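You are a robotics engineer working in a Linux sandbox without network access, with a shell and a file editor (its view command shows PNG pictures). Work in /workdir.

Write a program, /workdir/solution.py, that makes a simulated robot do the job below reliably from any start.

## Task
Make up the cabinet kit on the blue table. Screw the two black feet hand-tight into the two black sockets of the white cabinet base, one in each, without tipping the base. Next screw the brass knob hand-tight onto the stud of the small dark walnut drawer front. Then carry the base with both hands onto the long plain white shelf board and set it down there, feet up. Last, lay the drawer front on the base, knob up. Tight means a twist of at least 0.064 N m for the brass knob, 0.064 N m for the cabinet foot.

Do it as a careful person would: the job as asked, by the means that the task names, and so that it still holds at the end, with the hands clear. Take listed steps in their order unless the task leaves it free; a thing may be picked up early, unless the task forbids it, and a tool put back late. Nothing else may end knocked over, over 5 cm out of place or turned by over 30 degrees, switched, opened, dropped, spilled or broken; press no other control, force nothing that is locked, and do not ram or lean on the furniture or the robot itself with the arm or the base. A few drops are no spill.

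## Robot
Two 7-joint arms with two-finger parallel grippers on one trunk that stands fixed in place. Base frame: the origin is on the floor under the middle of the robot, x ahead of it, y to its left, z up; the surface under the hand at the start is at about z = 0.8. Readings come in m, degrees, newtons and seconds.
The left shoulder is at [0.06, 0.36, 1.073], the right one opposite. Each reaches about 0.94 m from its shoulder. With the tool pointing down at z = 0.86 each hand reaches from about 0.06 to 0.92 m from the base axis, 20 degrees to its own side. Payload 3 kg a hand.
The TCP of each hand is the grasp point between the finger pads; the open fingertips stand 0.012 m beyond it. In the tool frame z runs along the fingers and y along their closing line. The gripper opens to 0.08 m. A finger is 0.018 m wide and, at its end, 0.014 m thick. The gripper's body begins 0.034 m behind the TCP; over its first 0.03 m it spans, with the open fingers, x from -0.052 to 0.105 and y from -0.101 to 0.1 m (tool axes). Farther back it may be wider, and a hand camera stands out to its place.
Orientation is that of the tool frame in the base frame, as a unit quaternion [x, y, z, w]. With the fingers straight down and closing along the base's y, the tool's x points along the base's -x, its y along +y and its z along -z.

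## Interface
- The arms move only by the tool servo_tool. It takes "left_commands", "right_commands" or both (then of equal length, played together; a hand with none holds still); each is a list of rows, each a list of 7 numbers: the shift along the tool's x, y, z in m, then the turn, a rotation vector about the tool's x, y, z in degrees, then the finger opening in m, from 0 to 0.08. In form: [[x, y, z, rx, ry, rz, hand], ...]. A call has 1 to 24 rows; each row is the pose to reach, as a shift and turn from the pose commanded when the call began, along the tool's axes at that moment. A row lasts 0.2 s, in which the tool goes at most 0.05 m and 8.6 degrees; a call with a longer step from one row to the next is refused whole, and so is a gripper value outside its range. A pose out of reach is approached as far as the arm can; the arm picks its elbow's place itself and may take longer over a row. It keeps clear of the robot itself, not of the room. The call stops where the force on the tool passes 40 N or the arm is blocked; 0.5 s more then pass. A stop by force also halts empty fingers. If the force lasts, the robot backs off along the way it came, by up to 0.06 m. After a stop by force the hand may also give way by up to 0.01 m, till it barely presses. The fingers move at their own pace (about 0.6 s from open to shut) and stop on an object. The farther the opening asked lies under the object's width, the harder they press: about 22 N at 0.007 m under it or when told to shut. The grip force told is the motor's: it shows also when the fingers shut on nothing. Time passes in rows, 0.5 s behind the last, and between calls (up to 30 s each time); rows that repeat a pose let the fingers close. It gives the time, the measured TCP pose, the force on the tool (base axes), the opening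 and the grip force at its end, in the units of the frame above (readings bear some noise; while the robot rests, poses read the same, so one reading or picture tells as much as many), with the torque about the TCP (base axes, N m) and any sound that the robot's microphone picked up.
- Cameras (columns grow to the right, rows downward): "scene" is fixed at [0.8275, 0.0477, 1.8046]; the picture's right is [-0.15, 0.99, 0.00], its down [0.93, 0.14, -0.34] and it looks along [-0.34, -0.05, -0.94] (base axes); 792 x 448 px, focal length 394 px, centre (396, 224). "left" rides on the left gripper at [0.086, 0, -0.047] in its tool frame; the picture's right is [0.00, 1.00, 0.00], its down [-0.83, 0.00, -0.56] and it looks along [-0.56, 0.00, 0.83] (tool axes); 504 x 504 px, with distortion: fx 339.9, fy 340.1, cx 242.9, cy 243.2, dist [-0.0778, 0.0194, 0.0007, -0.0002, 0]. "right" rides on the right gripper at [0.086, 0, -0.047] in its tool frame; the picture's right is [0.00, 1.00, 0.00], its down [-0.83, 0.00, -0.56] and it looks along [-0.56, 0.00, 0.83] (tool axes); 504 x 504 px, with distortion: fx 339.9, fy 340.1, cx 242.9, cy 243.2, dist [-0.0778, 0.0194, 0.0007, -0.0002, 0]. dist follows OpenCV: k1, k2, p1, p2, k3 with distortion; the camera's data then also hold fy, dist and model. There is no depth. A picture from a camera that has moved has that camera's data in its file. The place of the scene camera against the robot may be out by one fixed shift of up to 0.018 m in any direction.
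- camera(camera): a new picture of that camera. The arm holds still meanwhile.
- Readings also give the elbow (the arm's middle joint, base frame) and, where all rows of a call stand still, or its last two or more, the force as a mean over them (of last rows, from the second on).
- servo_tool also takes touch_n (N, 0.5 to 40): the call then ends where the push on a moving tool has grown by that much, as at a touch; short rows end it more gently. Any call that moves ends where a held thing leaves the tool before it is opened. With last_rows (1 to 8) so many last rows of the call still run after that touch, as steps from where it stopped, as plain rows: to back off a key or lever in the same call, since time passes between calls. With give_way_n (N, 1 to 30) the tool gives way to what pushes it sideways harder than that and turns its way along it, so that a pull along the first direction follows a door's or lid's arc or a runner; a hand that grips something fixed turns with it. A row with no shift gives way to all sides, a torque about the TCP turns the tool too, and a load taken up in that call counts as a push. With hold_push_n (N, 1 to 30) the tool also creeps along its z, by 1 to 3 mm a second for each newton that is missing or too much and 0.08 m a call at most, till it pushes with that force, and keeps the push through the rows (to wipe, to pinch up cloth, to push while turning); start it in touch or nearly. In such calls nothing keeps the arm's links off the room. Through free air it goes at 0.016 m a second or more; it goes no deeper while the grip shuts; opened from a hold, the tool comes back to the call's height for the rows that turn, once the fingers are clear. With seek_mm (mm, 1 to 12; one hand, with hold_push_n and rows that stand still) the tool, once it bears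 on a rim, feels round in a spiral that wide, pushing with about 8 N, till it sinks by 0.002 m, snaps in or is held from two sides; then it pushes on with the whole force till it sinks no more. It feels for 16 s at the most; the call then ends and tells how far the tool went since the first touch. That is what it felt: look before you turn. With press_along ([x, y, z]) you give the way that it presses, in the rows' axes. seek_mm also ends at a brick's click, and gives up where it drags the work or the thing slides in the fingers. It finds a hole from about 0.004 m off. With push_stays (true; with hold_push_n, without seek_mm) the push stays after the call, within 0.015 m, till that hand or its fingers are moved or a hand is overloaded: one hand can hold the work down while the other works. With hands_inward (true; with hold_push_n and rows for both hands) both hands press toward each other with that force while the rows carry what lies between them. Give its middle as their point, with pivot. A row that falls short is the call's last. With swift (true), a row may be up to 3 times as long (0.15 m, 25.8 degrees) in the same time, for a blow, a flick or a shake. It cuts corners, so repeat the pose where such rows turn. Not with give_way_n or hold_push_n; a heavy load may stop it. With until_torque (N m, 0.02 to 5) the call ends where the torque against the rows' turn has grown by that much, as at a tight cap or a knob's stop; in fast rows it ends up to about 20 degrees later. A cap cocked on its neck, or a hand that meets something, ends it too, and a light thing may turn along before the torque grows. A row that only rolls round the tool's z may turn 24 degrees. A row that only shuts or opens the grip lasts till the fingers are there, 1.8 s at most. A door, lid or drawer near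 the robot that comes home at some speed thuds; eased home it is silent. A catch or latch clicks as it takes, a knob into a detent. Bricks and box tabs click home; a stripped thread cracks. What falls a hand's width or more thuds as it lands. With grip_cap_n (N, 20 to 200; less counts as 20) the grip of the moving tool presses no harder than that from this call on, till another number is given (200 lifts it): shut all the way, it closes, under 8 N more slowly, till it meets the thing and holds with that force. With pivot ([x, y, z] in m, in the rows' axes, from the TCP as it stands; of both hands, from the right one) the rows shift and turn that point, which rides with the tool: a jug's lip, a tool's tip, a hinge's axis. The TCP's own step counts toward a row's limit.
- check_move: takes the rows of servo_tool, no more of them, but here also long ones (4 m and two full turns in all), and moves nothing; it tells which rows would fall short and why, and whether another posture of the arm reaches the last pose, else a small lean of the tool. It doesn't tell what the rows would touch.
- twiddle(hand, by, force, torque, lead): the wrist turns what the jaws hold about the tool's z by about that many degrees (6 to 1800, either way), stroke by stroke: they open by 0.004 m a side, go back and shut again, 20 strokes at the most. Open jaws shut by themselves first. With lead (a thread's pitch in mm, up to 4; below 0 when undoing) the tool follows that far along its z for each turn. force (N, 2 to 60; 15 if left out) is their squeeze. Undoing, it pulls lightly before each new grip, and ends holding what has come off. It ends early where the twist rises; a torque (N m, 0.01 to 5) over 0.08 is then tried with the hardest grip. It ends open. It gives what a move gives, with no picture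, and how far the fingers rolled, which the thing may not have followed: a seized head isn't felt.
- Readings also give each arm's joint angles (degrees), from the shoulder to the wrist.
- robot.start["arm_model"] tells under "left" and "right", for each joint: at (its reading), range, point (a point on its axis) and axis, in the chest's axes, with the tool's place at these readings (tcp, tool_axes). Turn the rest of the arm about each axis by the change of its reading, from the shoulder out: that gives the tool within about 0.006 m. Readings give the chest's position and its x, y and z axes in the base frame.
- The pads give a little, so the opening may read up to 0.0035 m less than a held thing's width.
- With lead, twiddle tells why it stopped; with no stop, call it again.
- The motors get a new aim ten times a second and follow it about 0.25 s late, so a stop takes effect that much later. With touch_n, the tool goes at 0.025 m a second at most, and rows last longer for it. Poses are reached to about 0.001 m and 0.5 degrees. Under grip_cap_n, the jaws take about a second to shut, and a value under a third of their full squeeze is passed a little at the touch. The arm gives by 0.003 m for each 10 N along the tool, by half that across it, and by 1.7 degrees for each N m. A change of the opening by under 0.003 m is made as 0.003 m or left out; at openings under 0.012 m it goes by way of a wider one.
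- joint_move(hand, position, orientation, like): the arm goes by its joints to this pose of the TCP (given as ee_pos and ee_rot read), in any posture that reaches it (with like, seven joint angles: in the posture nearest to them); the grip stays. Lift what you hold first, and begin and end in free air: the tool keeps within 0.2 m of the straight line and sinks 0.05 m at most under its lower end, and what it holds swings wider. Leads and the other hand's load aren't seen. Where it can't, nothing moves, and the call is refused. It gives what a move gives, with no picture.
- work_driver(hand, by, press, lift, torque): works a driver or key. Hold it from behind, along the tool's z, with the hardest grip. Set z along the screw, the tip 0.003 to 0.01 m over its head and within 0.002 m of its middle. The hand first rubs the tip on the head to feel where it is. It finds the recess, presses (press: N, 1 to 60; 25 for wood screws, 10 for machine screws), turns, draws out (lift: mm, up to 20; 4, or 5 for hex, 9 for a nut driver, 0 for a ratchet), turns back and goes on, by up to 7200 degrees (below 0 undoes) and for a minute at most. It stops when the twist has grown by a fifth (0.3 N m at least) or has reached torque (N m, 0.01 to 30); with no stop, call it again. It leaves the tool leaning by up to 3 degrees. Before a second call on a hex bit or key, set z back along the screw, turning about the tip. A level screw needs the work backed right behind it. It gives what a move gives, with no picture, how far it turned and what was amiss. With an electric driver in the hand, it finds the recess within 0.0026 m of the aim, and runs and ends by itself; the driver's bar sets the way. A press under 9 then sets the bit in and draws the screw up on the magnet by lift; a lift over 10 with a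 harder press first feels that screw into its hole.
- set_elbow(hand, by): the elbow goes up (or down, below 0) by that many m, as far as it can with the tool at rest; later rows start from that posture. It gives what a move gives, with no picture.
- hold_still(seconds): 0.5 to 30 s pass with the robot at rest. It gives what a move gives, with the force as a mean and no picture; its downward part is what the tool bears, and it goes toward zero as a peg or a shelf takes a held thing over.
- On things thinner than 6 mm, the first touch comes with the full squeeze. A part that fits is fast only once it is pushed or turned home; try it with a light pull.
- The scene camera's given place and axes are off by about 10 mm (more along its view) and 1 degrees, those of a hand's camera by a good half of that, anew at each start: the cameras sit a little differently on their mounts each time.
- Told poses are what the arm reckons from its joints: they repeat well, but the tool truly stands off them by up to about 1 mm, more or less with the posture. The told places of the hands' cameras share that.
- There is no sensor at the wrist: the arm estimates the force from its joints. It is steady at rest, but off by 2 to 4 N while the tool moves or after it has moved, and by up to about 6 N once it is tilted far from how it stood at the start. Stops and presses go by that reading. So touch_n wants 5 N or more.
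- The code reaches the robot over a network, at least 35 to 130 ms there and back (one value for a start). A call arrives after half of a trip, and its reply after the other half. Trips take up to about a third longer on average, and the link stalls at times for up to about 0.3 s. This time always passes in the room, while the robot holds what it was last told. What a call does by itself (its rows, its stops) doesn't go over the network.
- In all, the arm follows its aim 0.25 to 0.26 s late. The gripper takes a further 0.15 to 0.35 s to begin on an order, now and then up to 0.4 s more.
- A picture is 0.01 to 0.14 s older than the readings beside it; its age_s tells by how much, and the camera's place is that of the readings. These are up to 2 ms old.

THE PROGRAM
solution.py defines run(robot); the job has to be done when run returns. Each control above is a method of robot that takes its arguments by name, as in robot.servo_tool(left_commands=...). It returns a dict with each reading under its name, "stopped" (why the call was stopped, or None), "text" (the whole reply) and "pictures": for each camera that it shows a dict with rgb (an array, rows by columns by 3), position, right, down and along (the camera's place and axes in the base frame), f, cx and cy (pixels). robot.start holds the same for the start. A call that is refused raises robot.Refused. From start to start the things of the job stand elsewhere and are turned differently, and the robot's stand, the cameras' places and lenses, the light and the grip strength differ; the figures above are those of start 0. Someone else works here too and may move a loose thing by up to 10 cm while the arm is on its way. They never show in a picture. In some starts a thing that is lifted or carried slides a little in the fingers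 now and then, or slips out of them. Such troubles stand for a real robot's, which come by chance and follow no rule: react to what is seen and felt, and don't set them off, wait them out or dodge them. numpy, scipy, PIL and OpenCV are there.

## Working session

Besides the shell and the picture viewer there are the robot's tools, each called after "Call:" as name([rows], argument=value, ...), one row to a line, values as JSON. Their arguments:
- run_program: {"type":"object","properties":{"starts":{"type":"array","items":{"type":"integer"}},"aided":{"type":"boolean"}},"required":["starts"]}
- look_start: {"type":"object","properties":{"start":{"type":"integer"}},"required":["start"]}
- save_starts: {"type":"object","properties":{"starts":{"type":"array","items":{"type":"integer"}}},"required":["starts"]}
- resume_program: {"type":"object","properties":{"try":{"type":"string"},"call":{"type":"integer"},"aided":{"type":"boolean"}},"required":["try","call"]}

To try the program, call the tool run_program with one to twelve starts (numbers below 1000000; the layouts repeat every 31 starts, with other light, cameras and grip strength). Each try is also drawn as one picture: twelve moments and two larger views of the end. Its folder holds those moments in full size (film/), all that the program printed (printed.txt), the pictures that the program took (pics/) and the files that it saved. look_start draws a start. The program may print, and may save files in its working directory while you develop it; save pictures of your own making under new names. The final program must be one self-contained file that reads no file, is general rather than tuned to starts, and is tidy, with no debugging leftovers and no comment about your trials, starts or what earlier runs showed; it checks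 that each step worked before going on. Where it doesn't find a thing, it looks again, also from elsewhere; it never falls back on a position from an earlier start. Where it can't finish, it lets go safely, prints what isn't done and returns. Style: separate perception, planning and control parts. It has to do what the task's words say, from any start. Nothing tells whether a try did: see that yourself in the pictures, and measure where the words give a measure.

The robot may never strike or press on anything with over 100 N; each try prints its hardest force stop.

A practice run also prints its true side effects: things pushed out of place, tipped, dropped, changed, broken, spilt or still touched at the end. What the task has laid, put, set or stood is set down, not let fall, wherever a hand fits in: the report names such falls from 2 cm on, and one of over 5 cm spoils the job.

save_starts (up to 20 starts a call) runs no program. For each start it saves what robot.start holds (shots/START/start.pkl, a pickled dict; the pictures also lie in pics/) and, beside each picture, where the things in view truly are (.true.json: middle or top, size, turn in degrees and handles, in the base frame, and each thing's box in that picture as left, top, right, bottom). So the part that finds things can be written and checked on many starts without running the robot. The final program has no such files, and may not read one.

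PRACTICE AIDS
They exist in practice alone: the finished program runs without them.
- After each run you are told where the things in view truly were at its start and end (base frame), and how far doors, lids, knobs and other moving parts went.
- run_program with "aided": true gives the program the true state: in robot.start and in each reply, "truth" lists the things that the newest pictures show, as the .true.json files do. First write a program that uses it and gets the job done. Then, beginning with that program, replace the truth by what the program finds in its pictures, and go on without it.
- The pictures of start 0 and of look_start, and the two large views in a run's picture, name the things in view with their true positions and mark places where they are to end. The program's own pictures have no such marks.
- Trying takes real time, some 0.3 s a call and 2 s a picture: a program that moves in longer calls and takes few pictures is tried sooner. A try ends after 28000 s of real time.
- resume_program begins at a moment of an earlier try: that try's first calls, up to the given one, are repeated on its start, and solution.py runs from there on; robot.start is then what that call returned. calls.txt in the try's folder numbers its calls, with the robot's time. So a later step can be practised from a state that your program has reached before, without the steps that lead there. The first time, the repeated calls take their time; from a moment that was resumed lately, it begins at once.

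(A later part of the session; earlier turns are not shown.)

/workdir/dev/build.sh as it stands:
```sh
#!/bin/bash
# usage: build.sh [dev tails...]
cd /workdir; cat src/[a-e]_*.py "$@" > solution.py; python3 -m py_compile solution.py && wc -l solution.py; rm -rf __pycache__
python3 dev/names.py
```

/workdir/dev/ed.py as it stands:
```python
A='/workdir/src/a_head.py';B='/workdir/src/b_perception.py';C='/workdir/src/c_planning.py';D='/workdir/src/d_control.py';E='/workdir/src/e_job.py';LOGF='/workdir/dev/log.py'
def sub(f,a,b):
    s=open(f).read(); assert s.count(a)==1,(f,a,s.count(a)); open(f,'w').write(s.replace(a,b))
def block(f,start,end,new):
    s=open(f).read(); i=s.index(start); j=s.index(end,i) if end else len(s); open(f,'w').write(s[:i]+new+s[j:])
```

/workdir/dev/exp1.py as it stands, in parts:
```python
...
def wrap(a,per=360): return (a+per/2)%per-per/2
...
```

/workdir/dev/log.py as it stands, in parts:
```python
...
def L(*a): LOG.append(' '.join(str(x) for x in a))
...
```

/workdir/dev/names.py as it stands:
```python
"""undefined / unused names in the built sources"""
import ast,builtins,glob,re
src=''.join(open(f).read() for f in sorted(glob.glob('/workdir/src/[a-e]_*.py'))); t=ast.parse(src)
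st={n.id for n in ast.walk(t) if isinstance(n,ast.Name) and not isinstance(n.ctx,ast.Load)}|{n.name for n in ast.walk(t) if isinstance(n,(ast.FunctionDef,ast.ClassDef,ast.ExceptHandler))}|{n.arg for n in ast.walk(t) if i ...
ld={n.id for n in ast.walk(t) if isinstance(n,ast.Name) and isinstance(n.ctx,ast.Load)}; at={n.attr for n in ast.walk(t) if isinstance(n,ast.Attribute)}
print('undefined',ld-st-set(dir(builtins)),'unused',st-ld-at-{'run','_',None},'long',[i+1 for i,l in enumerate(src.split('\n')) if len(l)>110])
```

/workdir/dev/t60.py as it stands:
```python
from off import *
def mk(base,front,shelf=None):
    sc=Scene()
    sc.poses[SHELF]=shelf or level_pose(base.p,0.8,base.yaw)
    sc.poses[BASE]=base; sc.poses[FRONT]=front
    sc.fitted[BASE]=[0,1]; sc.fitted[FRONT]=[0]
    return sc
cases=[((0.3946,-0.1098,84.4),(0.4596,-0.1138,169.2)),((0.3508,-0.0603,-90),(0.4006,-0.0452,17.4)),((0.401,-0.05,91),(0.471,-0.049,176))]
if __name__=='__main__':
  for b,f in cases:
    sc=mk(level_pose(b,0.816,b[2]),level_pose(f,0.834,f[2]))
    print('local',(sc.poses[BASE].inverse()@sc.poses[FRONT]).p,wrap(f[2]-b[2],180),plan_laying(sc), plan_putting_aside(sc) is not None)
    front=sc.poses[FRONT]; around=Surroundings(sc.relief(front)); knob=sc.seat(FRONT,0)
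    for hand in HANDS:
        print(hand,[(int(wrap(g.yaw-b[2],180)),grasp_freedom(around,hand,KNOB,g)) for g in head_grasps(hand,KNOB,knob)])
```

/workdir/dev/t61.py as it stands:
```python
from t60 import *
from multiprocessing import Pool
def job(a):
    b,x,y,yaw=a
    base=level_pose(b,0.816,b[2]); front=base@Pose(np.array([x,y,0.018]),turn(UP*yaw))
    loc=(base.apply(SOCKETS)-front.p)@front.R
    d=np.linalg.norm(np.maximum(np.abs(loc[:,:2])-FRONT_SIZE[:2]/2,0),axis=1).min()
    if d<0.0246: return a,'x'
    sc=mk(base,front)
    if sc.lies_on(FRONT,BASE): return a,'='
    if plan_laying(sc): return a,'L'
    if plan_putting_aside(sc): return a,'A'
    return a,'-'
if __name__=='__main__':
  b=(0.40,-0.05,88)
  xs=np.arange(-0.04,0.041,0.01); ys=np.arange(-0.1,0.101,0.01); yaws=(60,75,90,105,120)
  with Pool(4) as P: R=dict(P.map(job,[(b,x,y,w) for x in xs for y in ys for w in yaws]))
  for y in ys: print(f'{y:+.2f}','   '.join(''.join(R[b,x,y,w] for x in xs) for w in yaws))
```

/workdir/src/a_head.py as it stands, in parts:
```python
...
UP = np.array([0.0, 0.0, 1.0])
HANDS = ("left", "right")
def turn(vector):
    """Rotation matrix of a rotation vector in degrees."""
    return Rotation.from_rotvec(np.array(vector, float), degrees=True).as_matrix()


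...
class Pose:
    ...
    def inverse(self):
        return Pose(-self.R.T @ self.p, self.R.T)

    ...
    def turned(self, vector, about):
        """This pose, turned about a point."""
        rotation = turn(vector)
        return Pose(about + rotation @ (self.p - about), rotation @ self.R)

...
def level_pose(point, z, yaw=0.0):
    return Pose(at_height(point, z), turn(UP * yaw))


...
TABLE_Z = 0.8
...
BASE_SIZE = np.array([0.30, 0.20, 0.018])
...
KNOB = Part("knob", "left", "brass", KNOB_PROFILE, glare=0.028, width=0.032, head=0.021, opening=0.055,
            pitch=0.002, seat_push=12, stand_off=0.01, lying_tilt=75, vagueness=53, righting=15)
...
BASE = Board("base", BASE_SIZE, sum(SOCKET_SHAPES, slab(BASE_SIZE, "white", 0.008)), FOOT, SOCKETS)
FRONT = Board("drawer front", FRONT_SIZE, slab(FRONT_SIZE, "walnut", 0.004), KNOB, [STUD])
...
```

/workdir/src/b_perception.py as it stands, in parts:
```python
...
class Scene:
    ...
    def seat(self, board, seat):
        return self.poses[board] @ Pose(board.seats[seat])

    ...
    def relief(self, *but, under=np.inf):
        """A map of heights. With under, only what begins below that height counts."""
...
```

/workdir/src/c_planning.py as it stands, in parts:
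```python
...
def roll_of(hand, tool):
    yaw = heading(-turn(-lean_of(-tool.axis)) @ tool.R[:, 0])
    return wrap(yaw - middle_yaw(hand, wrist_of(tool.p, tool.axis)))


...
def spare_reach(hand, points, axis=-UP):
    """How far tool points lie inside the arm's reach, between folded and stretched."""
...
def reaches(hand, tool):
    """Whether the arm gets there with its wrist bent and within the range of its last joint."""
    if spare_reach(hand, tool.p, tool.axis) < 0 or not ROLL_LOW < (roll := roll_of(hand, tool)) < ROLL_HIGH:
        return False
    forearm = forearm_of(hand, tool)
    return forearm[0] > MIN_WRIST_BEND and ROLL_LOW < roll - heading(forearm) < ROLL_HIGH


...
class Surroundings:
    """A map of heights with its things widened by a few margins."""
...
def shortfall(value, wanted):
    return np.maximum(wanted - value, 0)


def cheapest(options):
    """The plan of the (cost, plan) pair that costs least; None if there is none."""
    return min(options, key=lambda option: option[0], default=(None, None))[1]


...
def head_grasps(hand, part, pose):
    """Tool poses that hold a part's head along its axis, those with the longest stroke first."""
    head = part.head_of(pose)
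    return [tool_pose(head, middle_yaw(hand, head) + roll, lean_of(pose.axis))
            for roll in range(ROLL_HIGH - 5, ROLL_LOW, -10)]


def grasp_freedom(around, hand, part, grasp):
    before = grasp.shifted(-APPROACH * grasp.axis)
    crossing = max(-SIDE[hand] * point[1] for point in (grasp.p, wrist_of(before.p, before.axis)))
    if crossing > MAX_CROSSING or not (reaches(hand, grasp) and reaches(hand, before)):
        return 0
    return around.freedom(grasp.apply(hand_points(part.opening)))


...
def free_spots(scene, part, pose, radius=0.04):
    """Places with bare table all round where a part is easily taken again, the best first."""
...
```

```bash
cd /workdir && cp -r src /tmp/src_p19 && cat > dev/p18.py <<'EOF'
from ed import *
block(C,'def plan_laying(scene):','# --- Carrying the base with both hands','''def front_grasps(scene, around, leans=(0,)):
    """Yield (hand, grasp, its freedom) for the ways to take the drawer front by its knob."""
    for hand, lean in product(HANDS, leans):
        for grasp in head_grasps(hand, KNOB, scene.seat(FRONT, 0)):
            grasp = grasp.turned(lean * grasp.R[:, 1], grasp.p)
            if freedom := grasp_freedom(around, hand, KNOB, grasp):
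                yield hand, grasp, freedom


def plan_laying(scene):
    """How to lay the drawer front between the feet, across their line: (hand, grasp, release).

    Where no grasp suits both its place and that one, it is first put aside.
    """
    front, base = scene.poses[FRONT], scene.poses[BASE]
    around, options = Surroundings(scene.relief(front)), []
    for (hand, grasp, freedom), across in product(front_grasps(scene, around), (-90, 90)):
        release = base @ Pose(UP * BASE_SIZE[2], turn(UP * across)) @ front.inverse() @ grasp
        past_feet = abs(abs(wrap(release.yaw - base.yaw, 180)) - 40)
        if past_feet < 12 and reaches(hand, release):
            rolling = abs(roll_of(hand, release) - roll_of(hand, grasp))
            cramped = shortfall(spare_reach(hand, release.p), 0.04)
            options.append((past_feet - 8 * freedom + 0.03 * rolling + 300 * cramped, (hand, grasp, release)))
    return cheapest(options) or plan_putting_aside(scene)


def plan_putting_aside(scene):
    """How to put the drawer front on the bare table: (hand, grasp, release)."""
    front = scene.poses[FRONT]
    around, options = Surroundings(scene.relief(front)), []
    grasps = front_grasps(scene, around, (0, -7, 7, -14, 14))
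    for spot, (hand, grasp, freedom) in product(free_spots(scene, KNOB, front, 0.11), grasps):
        release = level_pose(spot, TABLE_Z, front.yaw) @ front.inverse() @ grasp
        if later := grasp_freedom(around, hand, KNOB, release):
            options.append((-min(freedom, later) - grasp.tilt / 5, (hand, grasp, release)))
    return cheapest(options)


''')
EOF
cd dev && python3 p18.py && sed -i "s/    if plan_laying(sc): return a,'L'/    p=plan_laying(sc)\n    if p and p[2].p[2]>0.86: return a,'L'\n    if p: return a,('A' if p[1].tilt>179 else 'b' if p[1].tilt>170 else 'c')/; /plan_putting_aside/d" t61.py && time python3 t61.py
```

```text
-0.10 LLLLLLLLL   LLLLLLLLL   xLLLLLLLx   LLLLLLLLL   LLLLLLLLL
-0.09 LLLLLLLLx   LLLLALLxx   xxLLLLLxx   xxLLALLLL   xLLLLLLLL
-0.08 LLALLLxxx   xLLLAxxxx   xxAAALLxx   xxxxALLLx   xxxLLLLLL
-0.07 LLLLLxxxx   xLLLLxxxx   xxAAAALxx   xxxxLALLx   xxxxLLLLL
-0.06 AALLxxxxx   xALALxxxx   xxAAAALxx   xxxxLLLAx   xxxxxLLLA
-0.05 xbLxxxxxx   xbLALxxxx   xxAAAALxx   xxxxLLAAx   xxxxxxLAx
-0.04 x-Lxxxxxx   xxALLxxxx   xxAAALbxx   xxxxLLbxx   xxxxxxbcx
-0.03 xxcLxxxxx   xxcLLxxxx   xxcALAcxx   xxxxLLcxx   xxxxxLcxx
-0.02 xxcbxxxxx   xxcbLAxxx   xx=====xx   xxxbLLcxx   xxxxxAcxx
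-0.01 xxx==xxxx   xx====xxx   xx=====xx   xxx====xx   xxxx==xxx
-0.00 xxxx=xxxx   xxx===xxx   xx=====xx   xxx===xxx   xxxx=xxxx
+0.01 xxxx==xxx   xxx====xx   xx=====xx   xx====xxx   xxx==xxxx
+0.02 xxxxxb-xx   xxxLLb-xx   xx=====xx   xx-LLbxxx   xx-Axxxxx
+0.03 xxxxxLcxx   xxxxLLcxx   xxcLLAcxx   xxcLLxxxx   xxcLxxxxx
+0.04 xxxxxxL-x   xxxxLLAxx   xxbAALAxx   xxbALxxxx   x-bxxxxxx
+0.05 xxxxxxLbx   xxxxLAAbx   xxLAALLxx   xcLALxxxx   xcLxxxxxx
+0.06 xxxxxLLAA   xxxxLALAx   xxAAAALxx   xAAALxxxx   AALLxxxxx
+0.07 xxxxLLLLL   xxxxLLLLx   xxAAAAAxx   xLLALxxxx   ALLLLxxxx
+0.08 xxxLLLLLL   xxxxLALLx   xxLLAALxx   xLLLLxxxx   LLLLLLxxx
+0.09 xLLLLLLLL   xxLLLLLLL   xxLLLLLxx   LLLLLLLxx   LLLLLLLLx
+0.10 LLLLLLLLL   LLLLLLLLL   xLLLLLLLx   LLLLLLLLL   LLLLLLLLL
real	0m17.388s
user	0m33.580s
sys	0m0.247s
```

```bash
cd /workdir && dev/build.sh && cat dev/late.py dev/lay.py dev/mixdrop.py dev/log.py && ls runs | tail -30 && sed -n '/^def find_hanging/,$p' src/b_perception.py
```

```text
2005 solution.py
undefined set() unused {'__post_init__', '__init__', '__matmul__'} long []


_init = Job.__init__
def _i(self, robot):
    _init(self, robot); self.scene.fitted[BASE] = [0, 1]; self.scene.fitted[FRONT] = [0]; JOB.append(self)
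JOB = []; Job.__init__ = _i
_rs2 = read_scene
def read_scene(views, scene):
    for camera in {view.camera for view in views if not view.camera.aimed}:
        t = true('base')[0]; own = [view for view in views if view.camera is camera]
        guess = level_pose(t['centre'], t['centre'][2] - 0.015, t['yaw'])
        fit(own, scene.shape(BASE), guess, FLAT, COARSE, TURNING); camera.aimed = True
    return _rs2(views, scene)
from off import *
import json
def layout(n):
    T={}
    for f in glob.glob(f'/workdir/shots/{n}/pics/*.true.json'):
        d=json.load(open(f)); d=d if isinstance(d,list) else [v for v in d.values() if isinstance(v,list)][0]
        for t in d:
            c=t.get('centre',t.get('middle'))
            if c and 'size' in t: T[(t['name'],tuple(c))]=dict(t,centre=c)
    g=lambda nm:[level_pose(t['centre'],0.8,t['yaw']) for t in T.values() if nm in t['name']]
    sc=Scene()
    off=(g('knob')[0].p-[0.65,0.2,0.8]) if g('knob') else (g('moisture')[0].p-[0.591,0.415,0.8])
    for b in BOARDS: sc.poses[b]=g(b.name)[0]
    sc.loose={FOOT:[Pose(np.array([x,-0.2,0.8])+off) for x in (0.63,0.78)],KNOB:[Pose(np.array([0.65,0.2,0.8])+off)]}
    for c,s in (((0.591,0.415),(0.12,0.06)),((0.56,0.6),(0.24,0.2)),((0.34,0.42),(0.045,0.22)),((1.15,0),(0.4,2)),((0.0,0),(0.4,2))):
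        fill_map(sc.clutter,np.array([[c[0]+a*s[0]/2,c[1]+b*s[1]/2,0] for a in (-1,1) for b in (-1,1)])+off,1)
    return sc
# whole job; drops the knob three times and the drawer front up to four times
_bring = Job.bring
DROPS = {'knob': 0, 'front': 0}
def bring(self, goal, facing=0.0):
    load = self.load
    kind = 'front' if load.is_front else load.part.name
    if DROPS.get(kind, 9) < (3 if kind == 'knob' else 4):
        DROPS[kind] += 1
        rng = np.random.default_rng(int(abs(self.scene.poses[FRONT].yaw) * 1000) % 100000 + DROPS[kind])
        route = self.route_to(goal, facing)
        k = int(len(route) * (rng.uniform(0.3, 0.99) if kind == 'knob' else rng.uniform(0.25, 0.75))); end = route[k]
        for _ in range(50 * (kind == 'knob')):
            e = end.turned(rng.uniform(30, 45) * rng.choice([-1, 1]) * end.R[:, 1], end.p).shifted(UP * rng.uniform(0.005, 0.025))
            if reaches(load.hand, e) and Surroundings(self.scene.relief(load.home)).freedom(e.apply(hand_points(0.055))): end = e; break
        self.arms.move(load.hand, *route[:k], end, step=0.02)
        self.arms.grip(load.hand, 0.055); self.load = None; self.arms.move(load.hand, end.shifted(UP * 0.05))
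        raise Setback("TEST DROP")
    return _bring(self, goal, facing)
Job.bring = bring
_print = print
def print(*a):
    if 'TEST DROP' in str(a[0]) or 'tight' in str(a[0]): L('PRINT', *a)
    else: _print(*a)


import pickle, time as _time
np.set_printoptions(precision=4, suppress=True, linewidth=200)
SHOTS, LOG, TRUTH, SEEN = [], [], {}, []
def L(*a): LOG.append(' '.join(str(x) for x in a))
def mm(v): return (np.asarray(v) * 1000).round(1)
def _note(r):
    if r.get('truth'):
        names = {t['name'] for t in r['truth']}
        for n in names:
            new = [t for t in r['truth'] if t['name'] == n]
            key = lambda t: (t.get('centre'), t.get('yaw'), t.get('tilt'))
            for t in new:
                if n.split()[-1] in ('base', 'front', 'foot', 'knob', 'shelf') and 'goal' not in n and key(t) not in SEEN:
                    L('      truth', n.split()[-1], *key(t)); SEEN.append(key(t))
            TRUTH[n] = new
def true(name): return [t for n, ts in TRUTH.items() if name in n and 'goal' not in n for t in ts]
def _look(self, hand):
    r = self.robot.camera(camera=hand); _note(r); N[0] += 1
    picture = r["pictures"][hand]
    SHOTS.append({**{k: v for k, v in self.readings.items() if k.startswith(hand) or k == 'time'}, 'truth': r.get('truth', []),
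                  'pictures': {hand: {**picture, 'rgb': cv2.imencode('.png', np.asarray(picture['rgb']))[1]}}})
    L(f'  [{N[0]}] shot', len(SHOTS) - 1, hand)
    return View(picture, self.cameras[hand], self.tool(hand), self.width(hand))
Arms.look = _look
N = [0]
_servo = Arms.servo
def servo(self, rows, **o):
    try: return _servo(self, rows, **o)
    finally:
        r = self.readings; _note(r); N[0] += 1
        L(f'  [{N[0]}] t', r['time'], len(list(rows.values())[0]), {k: v for k, v in o.items() if k in ('touch_n', 'hold_push_n')} or '', *[f"{h[0]} {r[h+'_ee_pos']} roll {roll_of(h, self.tool(h)):.0f}/{self.roll(h):.0f} lean {180-self.tool(h).tilt:.1f} F {r[h+'_ft_force']} Tz {self.twist(h)} w {self.width(h)}" for h in rows], f'span {self.span():.4f}' if o.get('hands_inward') else '', ('TOUCH' if 'as was asked' in (r['stopped'] or '') else (r['stopped'] or '')[:200]))
Arms.servo = servo
_init = Arms.__init__
class _Proxy:
    def __init__(self, robot): self._r = robot
    def __getattr__(self, n): return getattr(self._r, n)
    def joint_move(self, **k):
        N[0] += 1; h = k['hand']; L('JOINT from', self.arms.readings[h + '_joint angles'], self.arms.readings[h + '_ee_pos'], 't', self.arms.readings['time'])
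        try: r = self._r.joint_move(**k)
        except Exception as e: L('JOINT refused', e); raise
        L('JOINT to', r[h + '_joint angles'], r[h + '_ee_pos'], 't', r['time'], r['stopped']); return r
def _init2(self, robot): p = _Proxy(robot); p.arms = self; _init(self, p)
Arms.__init__ = _init2
_fa = find_again
def find_again(views, name, shape, guesses, play=LEVEL):
    try: pose = _fa(views, name, shape, guesses, play)
    except Setback:
        pose, score = max((fit(views, shape, guess, play) for guess in guesses), key=lambda found: found[1])
        L('    AGAIN FAILED', name, round(score, 2), mm(pose.p - guesses[0].p)); raise
    q, score = fit(views, shape, pose, play, FINE)
    ts = true(name if name != 'socket' else 'base')
    if name == 'knob' and shape is not KNOB.shape: ts = true('drawer')
    t = min(ts, key=lambda t: apart(t['centre'], pose.p)) if ts and play is not FREE else None
    L('    again', name.split()[-1], round(score, 2), 'dz', mm(q.p - guesses[0].p)[2], *(('err', mm(pose.p - t['centre'])[:2], round(wrap(pose.yaw - t['yaw'], 180), 1) if play is LEVEL else '') if t else ()))
    return pose
_fb = Job.follow_board
def follow_board(self, board, guesses):
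    a = _fb(self, board, guesses); L('    turned', round(a, 1), 'Tz', self.arms.twist(self.load.hand)); return a
Job.follow_board = follow_board
_fh = find_held
def find_held(view, part, assumed):
    h = _fh(view, part, assumed); p = view.tool @ h
    ts = true(part.name); t = min(ts, key=lambda t: apart(t['centre'], p.p)) if ts else None
    L('    held', mm(h.p - assumed.p), 'tilt', round(p.tilt, 1), *(('err', mm(p.p - [*t['centre'][:2], t['foot_top_z'][0]]), t.get('tilt')) if t else ()))
    return h
_ff = find_fallen
def find_fallen(view, scene, part, pose):
    q, s = fit([view.without(scene.fittings())], part.shape, pose, LEVEL, COARSE[:5]); L('    fallen', part.name, round(s, 2), mm(q.p - pose.p))
    return _ff(view, scene, part, pose)
_fg = find_hanging
def find_hanging(view, shape, assumed):
    h = _fg(view, shape, assumed); L('    held', mm(h.p - assumed.p), 'tilt', round((view.tool @ h).tilt, 1), 'front'); return h
_fs = find_seat
def find_seat(view, scene, board, seat):
    p = _fs(view, scene, board, seat); ts = true(board.name)
    if ts:
        b = level_pose(ts[0]['centre'], 0.8, ts[0]['yaw']); q = min((b.apply(s) for s in board.seats), key=lambda q: apart(q, p))
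        L('    seat err', mm(p - q), 'by board', mm(scene.seat(board, seat).p - q))
    else: L('    seat-board', mm(p - scene.seat(board, seat).p))
    return p
_td = Arms.touch_down
def touch_down(self, hand, z):
    h = _td(self, hand, z); L('    touch', mm(h)); return h
Arms.touch_down = touch_down
_rs = read_scene
def read_scene(views, scene):
    t = _time.process_time(); m = _rs(views, scene)
    L('  scene', [x.name for x in m], round(_time.process_time() - t, 1), 's', *[f"| {b.name} {p.p} {p.yaw:.1f} tilt {p.tilt:.1f}" for b, p in scene.poses.items()], *[f"| {k.name} {p.p} tilt {p.tilt:.0f} like {likeness(views, k, p):.2f}" for k, ps in scene.loose.items() for p in ps])
    return m
def _wrap(name):
    f = getattr(Job, name)
    def g(self, *a, **k):
        L(name, *[getattr(x, 'name', x) for x in a if isinstance(x, (Board, Part, str, int, float))])
        try: r = f(self, *a, **k)
        except Setback as e: L('SETBACK in', name, e); raise
        if name == 'is_attached': L('    ->', r)
        if name == 'tighten' and true(a[0].name): L('    rel', [round((true(a[0].name)[0]['yaw'] - t['yaw']) % 360) for t in true(a[0].part.name)])
        return r
    setattr(Job, name, g)
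for _n in 'survey take bring set_down release let_go fit_part stand_up mate is_attached wind tighten retighten arrange drag swing carry_base move_front route_to'.split(): _wrap(_n)
_run = run
def print(*a):
    import builtins
    L('PRINT', *a)
    if not str(a[0]).startswith('Next'): builtins.print(*[str(x)[:120] for x in a])
def run(robot):
    try: _run(robot)
    finally:
        pickle.dump(SHOTS, open('shots.pkl', 'wb')); open('log.txt', 'w').write('\n'.join(LOG) + '\n')
056_start8
057_start17
057_start25
057_start3
057_start8
058_start62001
058_start62034
058_start62067
058_start62100
058_start62133
058_start62166
058_start62199
058_start62232
058_start62266
058_start62300
058_start62334
058_start62369
059_start62232
060_start31002
060_start31035
060_start31101
060_start31169
060_start31202
060_start31304
061_start12
061_start19
061_start2
061_start23
061_start27
061_start5
def find_hanging(view, shape, assumed):
    """The drawer front's pose in the tool frame, while it hangs by its knob."""
    guesses = [view.tool @ assumed.turned((0, swing, 0), np.zeros(3)).shifted((aside, 0, slide))
               for aside, slide, swing in product((0, -0.009, 0.009), (0, 0.008), (0, -15, 15))]
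    return view.tool.inverse() @ find_again([view], FRONT.name, shape, guesses, FREE)
```

```bash
cd /workdir && cat > dev/offlay.py <<'EOF'

# whole job; the drawer front is first laid off-centre three times
TARGETS = [(0, -0.06, 90), (-0.018, 0.03, 90), (0.016, -0.04, 100)]
_pl = plan_laying
def plan_laying(scene):
    plan = _pl(scene)
    front, base = scene.poses[FRONT], scene.poses[BASE]
    L('PLAN', plan and (plan[0], plan[1].tilt, plan[2].p))
    while TARGETS and front.p[2] < 0.81:
        x, y, w = TARGETS.pop(0)
        around, options = Surroundings(scene.relief(front)), []
        for (hand, grasp, fr), flip in product(front_grasps(scene, around, (0, -7, 7, -14, 14)), (0, 180)):
            release = base @ Pose(np.array([x, y, BASE_SIZE[2]]), turn(UP * (w + flip))) @ front.inverse() @ grasp
            if later := grasp_freedom(around, hand, KNOB, release):
                options.append((-min(fr, later) - grasp.tilt / 5, (hand, grasp, release)))
        if options:
            L('PRINT TEST off-centre', x, y, w, cheapest(options)[1].tilt); return cheapest(options)
    return plan
EOF
dev/build.sh dev/log.py dev/offlay.py
```

```text
2134 solution.py
undefined set() unused {'__matmul__', '__post_init__', '__init__'} long []
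```

Call:
run_program(starts=[5,19,23], aided=true)

```text
start 5: the program ran to its end; ended at 870 s after 496 calls; force stops 0; side effects: none; picture: runs/062_start5/film.png
truly, at the start (base frame, m): upturned cabinet base middle [0.75, -0.05, 0.815], turned 180.0 degrees; walnut drawer front middle [0.867, 0.232, 0.809], turned 177.0 degrees; white cabinet shelf middle [0.394, -0.112, 0.808], turned 83.0 degrees; brass knob middle [0.7, 0.15, 0.814], turned 90.0 degrees; meter power button middle [0.67, 0.365, 0.836], slid to -0.0 (shut 0.0, open 0.003); cabinet foot middle [0.68, -0.25, 0.839], turned 90.0 degrees; moisture meter middle [0.641, 0.365, 0.814], turned 90.0 degrees; nail batten middle [0.39, 0.37, 0.819], turned 92.0 degrees; cabinet foot middle [0.83, -0.25, 0.839], turned 90.0 degrees; cordless driver middle [0.58, 0.537, 0.83], turned 90.0 degrees; rubber mallet middle [0.305, 0.56, 0.829], turned -90.0 degrees
truly, at the end (base frame, m): upturned cabinet base middle [0.395, -0.111, 0.831], turned 83.0 degrees; walnut drawer front middle [0.394, -0.113, 0.843], turned -6.0 degrees; white cabinet shelf middle [0.394, -0.112, 0.808], turned 83.0 degrees; first nail middle [0.392, 0.31, 0.854], slid to 0.0 (shut 0.0, open 0.02); nail batten middle [0.39, 0.37, 0.819], turned 92.0 degrees; cordless driver middle [0.58, 0.537, 0.83], turned 90.0 degrees; meter power button middle [0.67, 0.365, 0.836], slid to -0.0 (shut 0.0, open 0.003); moisture meter middle [0.641, 0.365, 0.814], turned 90.0 degrees; cabinet foot middle [0.385, -0.2, 0.885], turned -79.0 degrees; rubber mallet middle [0.305, 0.56, 0.829], turned -90.0 degrees; cordless driver battery middle [0.688, 0.52, 0.83], turned 90.0 degrees; brass knob middle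 [0.394, -0.113, 0.866], turned 109.0 degrees; table fence middle [0.585, -0.761, 0.82], slid to 0.0 (shut 0.0, open 0.42)
truly, parts that move: meter power button slides from 0 (shut) to 3 (open) mm: -0 at the start, -0 to -0 on the way, -0 at the end; first nail slides from 0 (shut) to 20 (open) mm: 0 at the start, 0 to 0 on the way, 0 at the end; second nail slides from 0 (shut) to 20 (open) mm: 0 at the start, 0 to 0 on the way, 0 at the end; third castor fork turns from 0 (shut) to 360 (open) degrees: 0 at the start, 0 to 0 on the way, 0 at the end; third castor wheel turns from 0 (shut) to 360 (open) degrees: -0 at the start, -0 to -0 on the way, -0 at the end; second castor fork turns from 0 (shut) to 360 (open) degrees: 0 at the start, 0 to 0 on the way, 0 at the end; second castor wheel turns from 0 (shut) to 360 (open) degrees: -0 at the start, -0 to -0 on the way, -0 at the end; table fence slides from 0 (shut) to 420 (open) mm: 0 at the start, 0 to 0 on the way, 0 at the end
The foot is tight: the base turns along.
The foot is tight: the base turns along.
The foot is tight: the base turns along.
The foot is tight: the base turns along.
The knob is tight: the drawer front turns along.
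Setback: something is in the way of setting it down
The job is done.

start 19: the program ran to its end; ended at 748 s after 419 calls; force stops 0; side effects: none; picture: runs/062_start19/film.png
truly, at the start (base frame, m): upturned cabinet base middle [0.7, 0.0, 0.815], turned 180.0 degrees; walnut drawer front middle [0.789, 0.306, 0.809], turned -101.0 degrees; white cabinet shelf middle [0.35, 0.0, 0.808], turned 90.0 degrees; meter power button middle [0.62, 0.415, 0.836], slid to -0.0 (shut 0.0, open 0.003); brass knob middle [0.65, 0.2, 0.814], turned 90.0 degrees; moisture meter middle [0.591, 0.415, 0.814], turned 90.0 degrees; cabinet foot middle [0.63, -0.2, 0.839], turned 90.0 degrees; driver direction slider middle [0.511, 0.566, 0.853], slid to 0.01 (shut 0.0, open 0.02); cordless driver battery middle [0.638, 0.57, 0.83], turned 90.0 degrees; cabinet foot middle [0.78, -0.2, 0.839], turned 90.0 degrees; cordless driver middle [0.53, 0.587, 0.83], turned 90.0 degrees; nail batten middle [0.34, 0.42, 0.819], turned 92.0 degrees; driver trigger middle [0.52, 0.605, 0.83], slid to -0.0 (shut 0.0, open 0.008)
truly, at the end (base frame, m): upturned cabinet base middle [0.351, -0.06, 0.831], turned 90.0 degrees; walnut drawer front middle [0.351, -0.061, 0.843], turned 180.0 degrees; white cabinet shelf middle [0.35, 0.0, 0.808], turned 90.0 degrees; meter power button middle [0.62, 0.415, 0.836], slid to -0.0 (shut 0.0, open 0.003); driver direction slider middle [0.511, 0.566, 0.853], slid to 0.01 (shut 0.0, open 0.02); moisture meter middle [0.591, 0.415, 0.814], turned 90.0 degrees; nail batten middle [0.34, 0.42, 0.819], turned 92.0 degrees; cordless driver middle [0.53, 0.587, 0.83], turned 90.0 degrees; driver trigger middle [0.52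, 0.605, 0.83], slid to -0.0 (shut 0.0, open 0.008); cordless driver battery middle [0.638, 0.57, 0.83], turned 90.0 degrees; fence lock lever middle [0.512, -0.715, 0.852], turned to -0.0 degrees (shut 0.0, open 70.0); rubber mallet middle [0.255, 0.61, 0.829], turned -90.0 degrees; driver chuck middle [0.475, 0.678, 0.83], turned to -0.0 degrees (shut 0.0, open 360.0); cabinet foot middle [0.351, -0.15, 0.885], turned -80.0 degrees; table fence middle [0.535, -0.711, 0.82], slid to 0.0 (shut 0.0, open 0.42); cabinet foot middle [0.351, 0.03, 0.885], turned -163.0 degrees
truly, parts that move: meter power button slides from 0 (shut) to 3 (open) mm: -0 at the start, -0 to -0 on the way, -0 at the end; driver direction slider slides from 0 (shut) to 20 (open) mm: 10 at the start, 10 to 10 on the way, 10 at the end; driver trigger slides from 0 (shut) to 8 (open) mm: -0 at the start, -0 to -0 on the way, -0 at the end; first nail slides from 0 (shut) to 20 (open) mm: 0 at the start, 0 to 0 on the way, 0 at the end; driver chuck turns from 0 (shut) to 360 (open) degrees: -0 at the start, -0 to -0 on the way, -0 at the end; third castor fork turns from 0 (shut) to 360 (open) degrees: 0 at the start, 0 to 0 on the way, 0 at the end; third castor wheel turns from 0 (shut) to 360 (open) degrees: -0 at the start, -0 to -0 on the way, -0 at the end; fence lock lever turns from 0 (shut) to 70 (open) degrees: -0 at the start, -0 to -0 on the way, -0 at the end
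The foot is tight: the arm feels 0.6 N m.
The foot is tight: the base turns along.
The foot is tight: the base turns along.
The knob is tight: the drawer front turns along.
Setback: something is in the way of setting it down
The job is done.

start 23: the program ran to its end; ended at 826 s after 439 calls; force stops 1, the hardest at 40 N; side effects: none; picture: runs/062_start23/film.png
truly, at the start (base frame, m): upturned cabinet base middle [0.75, -0.05, 0.815], turned -180.0 degrees; walnut drawer front middle [0.817, 0.233, 0.809], turned 172.0 degrees; white cabinet shelf middle [0.4, -0.05, 0.808], turned 90.0 degrees; cabinet foot middle [0.68, -0.25, 0.839], turned 90.0 degrees; brass knob middle [0.7, 0.15, 0.814], turned 90.0 degrees; meter power button middle [0.67, 0.365, 0.836], slid to -0.0 (shut 0.0, open 0.003); cabinet foot middle [0.83, -0.25, 0.839], turned 90.0 degrees; moisture meter middle [0.641, 0.365, 0.814], turned 90.0 degrees; nail batten middle [0.39, 0.37, 0.819], turned 92.0 degrees; driver direction slider middle [0.561, 0.516, 0.853], slid to 0.01 (shut 0.0, open 0.02); cordless driver middle [0.58, 0.537, 0.83], turned 90.0 degrees
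truly, at the end (base frame, m): upturned cabinet base middle [0.401, -0.05, 0.831], turned 90.0 degrees; walnut drawer front middle [0.402, -0.051, 0.843], turned 0.0 degrees; white cabinet shelf middle [0.4, -0.05, 0.808], turned 90.0 degrees; driver direction slider middle [0.561, 0.516, 0.853], slid to 0.01 (shut 0.0, open 0.02); first nail middle [0.392, 0.31, 0.854], slid to 0.0 (shut 0.0, open 0.02); nail batten middle [0.39, 0.37, 0.819], turned 92.0 degrees; cordless driver middle [0.58, 0.537, 0.83], turned 90.0 degrees; meter power button middle [0.67, 0.365, 0.836], slid to -0.0 (shut 0.0, open 0.003); driver trigger middle [0.57, 0.555, 0.83], slid to -0.0 (shut 0.0, open 0.008); moisture meter middle [0.641, 0.365, 0.814], turned 90.0 degrees; rubber mallet middle [0.305, 0.56, 0.829], turned -90.0 degrees; cordless driver battery middle [0.688, 0.52, 0.83], turned 90.0 degrees; driver chuck middle [0.525, 0.628, 0.83], turned to -0.0 degrees (shut 0.0, open 360.0); cabinet foot middle [0.401, -0.14, 0.885], turned -75.0 degrees; fence lock lever middle [0.563, -0.765, 0.852], turned to -0.0 degrees (shut 0.0, open 70.0); cabinet foot middle [0.401, 0.04, 0.885], turned -162.0 degrees
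truly, parts that move: meter power button slides from 0 (shut) to 3 (open) mm: -0 at the start, -0 to -0 on the way, -0 at the end; driver direction slider slides from 0 (shut) to 20 (open) mm: 10 at the start, 10 to 10 on the way, 10 at the end; first nail slides from 0 (shut) to 20 (open) mm: 0 at the start, 0 to 0 on the way, 0 at the end; second nail slides from 0 (shut) to 20 (open) mm: 0 at the start, 0 to 0 on the way, 0 at the end; driver trigger slides from 0 (shut) to 8 (open) mm: -0 at the start, -0 to -0 on the way, -0 at the end; driver chuck turns from 0 (shut) to 360 (open) degrees: -0 at the start, -0 to -0 on the way, -0 at the end; third castor fork turns from 0 (shut) to 360 (open) degrees: 0 at the start, 0 to 0 on the way, 0 at the end; third castor wheel turns from 0 (shut) to 360 (open) degrees: -0 at the start, -0 to -0 on the way, -0 at the end
The foot is tight: the base turns along.
The foot is tight: the base turns along.
The foot is tight: the base turns along.
The knob is tight: the drawer front turns along.
Setback: something is in the way of setting it down
The job is done.
```

```bash
cd /workdir && for s in 5 19 23; do echo == $s; n=$(grep -n "^carry_base" runs/062_start$s/log.txt | tail -1 | cut -d: -f1); tail -n +$n runs/062_start$s/log.txt | grep -E "PRINT|PLAN|SETBACK|touch |  scene" | cut -c1-230; done; grep -n "force" runs/062_start23/log.txt | cut -c1-330
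```

```text
== 5
  scene [] 8.3 s | shelf [ 0.3946 -0.1116  0.8   ] 83.0 tilt 0.0 | base [ 0.3958 -0.1112  0.816 ] -96.6 tilt 0.0 | drawer front [0.8051 0.2585 0.8   ] -15.2 tilt 0.0
PRINT Next: lay the drawer front on the base.
PLAN ('left', 179.99999998311455, array([ 0.3958, -0.1112,  0.873 ]))
PRINT TEST off-centre 0 -0.06 90 179.99999998311455
    touch -0.4
  scene [] 7.9 s | shelf [ 0.3947 -0.1116  0.8   ] 83.0 tilt 0.0 | base [ 0.3958 -0.1112  0.816 ] -96.7 tilt 0.0 | drawer front [ 0.3362 -0.1041  0.834 ] -6.1 tilt 0.0
PRINT Next: lay the drawer front on the base.
PLAN ('left', 179.99999994506405, array([0.724, 0.076, 0.839]))
    touch 0.5
  scene [] 8.9 s | shelf [ 0.3947 -0.1116  0.8   ] 83.0 tilt 0.0 | base [ 0.3959 -0.1111  0.816 ] -96.6 tilt 0.0 | drawer front [0.725  0.0762 0.8   ] -5.9 tilt 0.0
PRINT Next: lay the drawer front on the base.
PLAN ('left', 179.9999999695657, array([ 0.3959, -0.1111,  0.873 ]))
PRINT TEST off-centre -0.018 0.03 90 179.9999999695657
    touch 83.8
SETBACK in set_down something is in the way of setting it down
SETBACK in move_front something is in the way of setting it down
PRINT Setback: something is in the way of setting it down
    touch -0.2
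  scene [] 9.3 s | shelf [ 0.3948 -0.1117  0.8   ] 83.0 tilt 0.0 | base [ 0.396  -0.1111  0.816 ] -96.6 tilt 0.0 | drawer front [0.7246 0.077  0.8   ] -6.8 tilt 0.0
PRINT Next: lay the drawer front on the base.
PLAN ('left', 179.99999925333935, array([ 0.396 , -0.1111,  0.873 ]))
PRINT TEST off-centre 0.016 -0.04 100 179.99999925333935
    touch -0.4
  scene [] 9.0 s | shelf [ 0.3952 -0.1117  0.8   ] 83.0 tilt 0.0 | base [ 0.3963 -0.1114  0.816 ] -96.6 tilt 0.0 | drawer front [ 0.3557 -0.1227  0.834 ] 3.7 tilt 0.0
PRINT Next: lay the drawer front on the base.
PLAN ('left', 179.99999686534025, array([0.724, 0.076, 0.839]))
    touch 0.4
  scene [] 9.0 s | shelf [ 0.3947 -0.1116  0.8   ] 83.0 tilt 0.0 | base [ 0.396  -0.1111  0.816 ] -96.6 tilt 0.0 | drawer front [0.7246 0.0759 0.8   ] 3.9 tilt 0.0
PRINT Next: lay the drawer front on the base.
PLAN ('left', 179.99999581350033, array([ 0.396 , -0.1111,  0.873 ]))
    touch -0.4
  scene [] 7.8 s | shelf [ 0.3948 -0.1117  0.8   ] 83.0 tilt 0.0 | base [ 0.3961 -0.1112  0.816 ] -96.6 tilt 0.0 | drawer front [ 0.3947 -0.1131  0.834 ] -5.9 tilt 0.0
PRINT The job is done.
== 19
  scene [] 8.6 s | shelf [ 0.3503 -0.0007  0.8   ] 90.0 tilt 0.0 | base [ 0.3513 -0.0607  0.816 ] -89.9 tilt 0.0 | drawer front [0.7906 0.304  0.8   ] 73.3 tilt 0.0
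PRINT Next: lay the drawer front on the base.
PLAN ('left', 179.99999139081203, array([ 0.3513, -0.0607,  0.873 ]))
PRINT TEST off-centre 0 -0.06 90 179.99999139081203
    touch 0.5
  scene [] 9.0 s | shelf [ 0.3503 -0.0008  0.8   ] 90.0 tilt 0.0 | base [ 0.3511 -0.0605  0.816 ] -90.0 tilt 0.0 | drawer front [ 0.2919 -0.0591  0.834 ] 0.5 tilt 0.0
PRINT Next: lay the drawer front on the base.
PLAN ('left', 179.99999824288537, array([ 0.652, -0.044,  0.839]))
    touch -0.2
  scene [] 7.5 s | shelf [ 0.3502 -0.0007  0.8   ] 89.9 tilt 0.0 | base [ 0.351  -0.0608  0.816 ] -90.0 tilt 0.0 | drawer front [ 0.6522 -0.0414  0.8   ] 0.7 tilt 0.0
PRINT Next: lay the drawer front on the base.
PLAN ('right', 179.99999244249108, array([ 0.351 , -0.0608,  0.873 ]))
PRINT TEST off-centre -0.018 0.03 90 173.00000654396695
    touch 65.9
SETBACK in set_down something is in the way of setting it down
SETBACK in move_front something is in the way of setting it down
PRINT Setback: something is in the way of setting it down
    touch -0.3
  scene [] 7.8 s | shelf [ 0.3504 -0.0009  0.8   ] 89.9 tilt 0.0 | base [ 0.3514 -0.0608  0.816 ] -89.9 tilt 0.0 | drawer front [ 0.6521 -0.0398  0.8   ] 7.9 tilt 0.0
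PRINT Next: lay the drawer front on the base.
PLAN ('right', 179.9999936150386, array([ 0.3514, -0.0608,  0.873 ]))
PRINT TEST off-centre 0.016 -0.04 100 179.9999936150386
    touch 0.0
  scene [] 9.0 s | shelf [ 0.3503 -0.0007  0.8   ] 90.0 tilt 0.0 | base [ 0.3511 -0.0605  0.816 ] -89.9 tilt 0.0 | drawer front [ 0.3119 -0.0761  0.834 ] 10.5 tilt 0.0
PRINT Next: lay the drawer front on the base.
PLAN ('left', 179.99999422410102, array([ 0.652, -0.044,  0.839]))
    touch -0.2
  scene [] 8.1 s | shelf [ 0.3504 -0.0005  0.8   ] 90.0 tilt 0.0 | base [ 0.3512 -0.0606  0.816 ] -89.9 tilt 0.0 | drawer front [ 0.6519 -0.0421  0.8   ] 10.5 tilt 0.0
PRINT Next: lay the drawer front on the base.
PLAN ('right', 179.99999497888322, array([ 0.3512, -0.0606,  0.873 ]))
    touch 0.7
  scene [] 8.3 s | shelf [ 0.3505 -0.0008  0.8   ] 90.0 tilt 0.0 | base [ 0.3513 -0.0608  0.816 ] -89.9 tilt 0.0 | drawer front [ 0.3509 -0.0608  0.834 ] -0.1 tilt 0.0
PRINT The job is done.
== 23
  scene [] 8.8 s | shelf [ 0.4006 -0.0506  0.8   ] 90.1 tilt 0.0 | base [ 0.4016 -0.0507  0.816 ] -89.7 tilt 0.0 | drawer front [0.8036 0.2502 0.8   ] 164.5 tilt 0.0
PRINT Next: lay the drawer front on the base.
PLAN ('left', 179.99999702762744, array([ 0.4016, -0.0507,  0.873 ]))
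PRINT TEST off-centre 0 -0.06 90 179.99999702762742
    touch -0.1
  scene [] 8.2 s | shelf [ 0.4005 -0.0506  0.8   ] 90.1 tilt 0.0 | base [ 0.4016 -0.0506  0.816 ] -89.7 tilt 0.0 | drawer front [ 0.3417 -0.0513  0.834 ] -179.8 tilt 0.0
PRINT Next: lay the drawer front on the base.
PLAN ('left', 179.99999999403138, array([0.7  , 0.028, 0.839]))
    touch -0.0
  scene [] 7.7 s | shelf [ 0.4006 -0.0507  0.8   ] 90.1 tilt 0.0 | base [ 0.4016 -0.0507  0.816 ] -89.7 tilt 0.0 | drawer front [0.7004 0.0278 0.8   ] -179.5 tilt 0.0
PRINT Next: lay the drawer front on the base.
PLAN ('right', 179.99999998980357, array([ 0.4016, -0.0507,  0.873 ]))
PRINT TEST off-centre -0.018 0.03 90 173.00000000972884
    touch 88.8
SETBACK in set_down something is in the way of setting it down
SETBACK in move_front something is in the way of setting it down
PRINT Setback: something is in the way of setting it down
    touch -0.6
  scene [] 8.2 s | shelf [ 0.4006 -0.0504  0.8   ] 90.1 tilt 0.0 | base [ 0.4017 -0.0506  0.816 ] -89.7 tilt 0.0 | drawer front [0.7004 0.028  0.8   ] -179.4 tilt 0.0
PRINT Next: lay the drawer front on the base.
PLAN ('right', 179.99999997986242, array([ 0.4017, -0.0506,  0.873 ]))
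PRINT TEST off-centre 0.016 -0.04 100 179.99999997986242
    touch 0.1
  scene [] 10.1 s | shelf [ 0.4007 -0.0507  0.8   ] 90.1 tilt 0.0 | base [ 0.4017 -0.0507  0.816 ] -89.7 tilt 0.0 | drawer front [ 0.3633 -0.0679  0.834 ] -170.0 tilt 0.0
PRINT Next: lay the drawer front on the base.
PLAN ('left', 172.99999998669088, array([0.7  , 0.028, 0.839]))
    touch 0.1
  scene [] 9.6 s | shelf [ 0.4007 -0.0507  0.8   ] 90.1 tilt 0.0 | base [ 0.4017 -0.0507  0.816 ] -89.7 tilt 0.0 | drawer front [0.6998 0.0282 0.8   ] -169.7 tilt 0.0
PRINT Next: lay the drawer front on the base.
PLAN ('right', 179.99999989293204, array([ 0.4017, -0.0507,  0.873 ]))
    touch -0.6
  scene [] 9.6 s | shelf [ 0.4006 -0.0507  0.8   ] 90.1 tilt 0.0 | base [ 0.4016 -0.0508  0.816 ] -89.7 tilt 0.0 | drawer front [ 0.4024 -0.0514  0.834 ] -180.0 tilt 0.0
PRINT The job is done.
294:  [126] t 245.9 9 {'touch_n': 6} l [0.8071, 0.2519, 0.8319] roll 45/57 lean 12.2 F [0.2, 0.0, 1.2] Tz 0.05 w 0.0  stopped in row 7 (left hand): the force on the tool passed its limit at 40 N (the readings are from after the stop); the commanded pose is now the measured one
```

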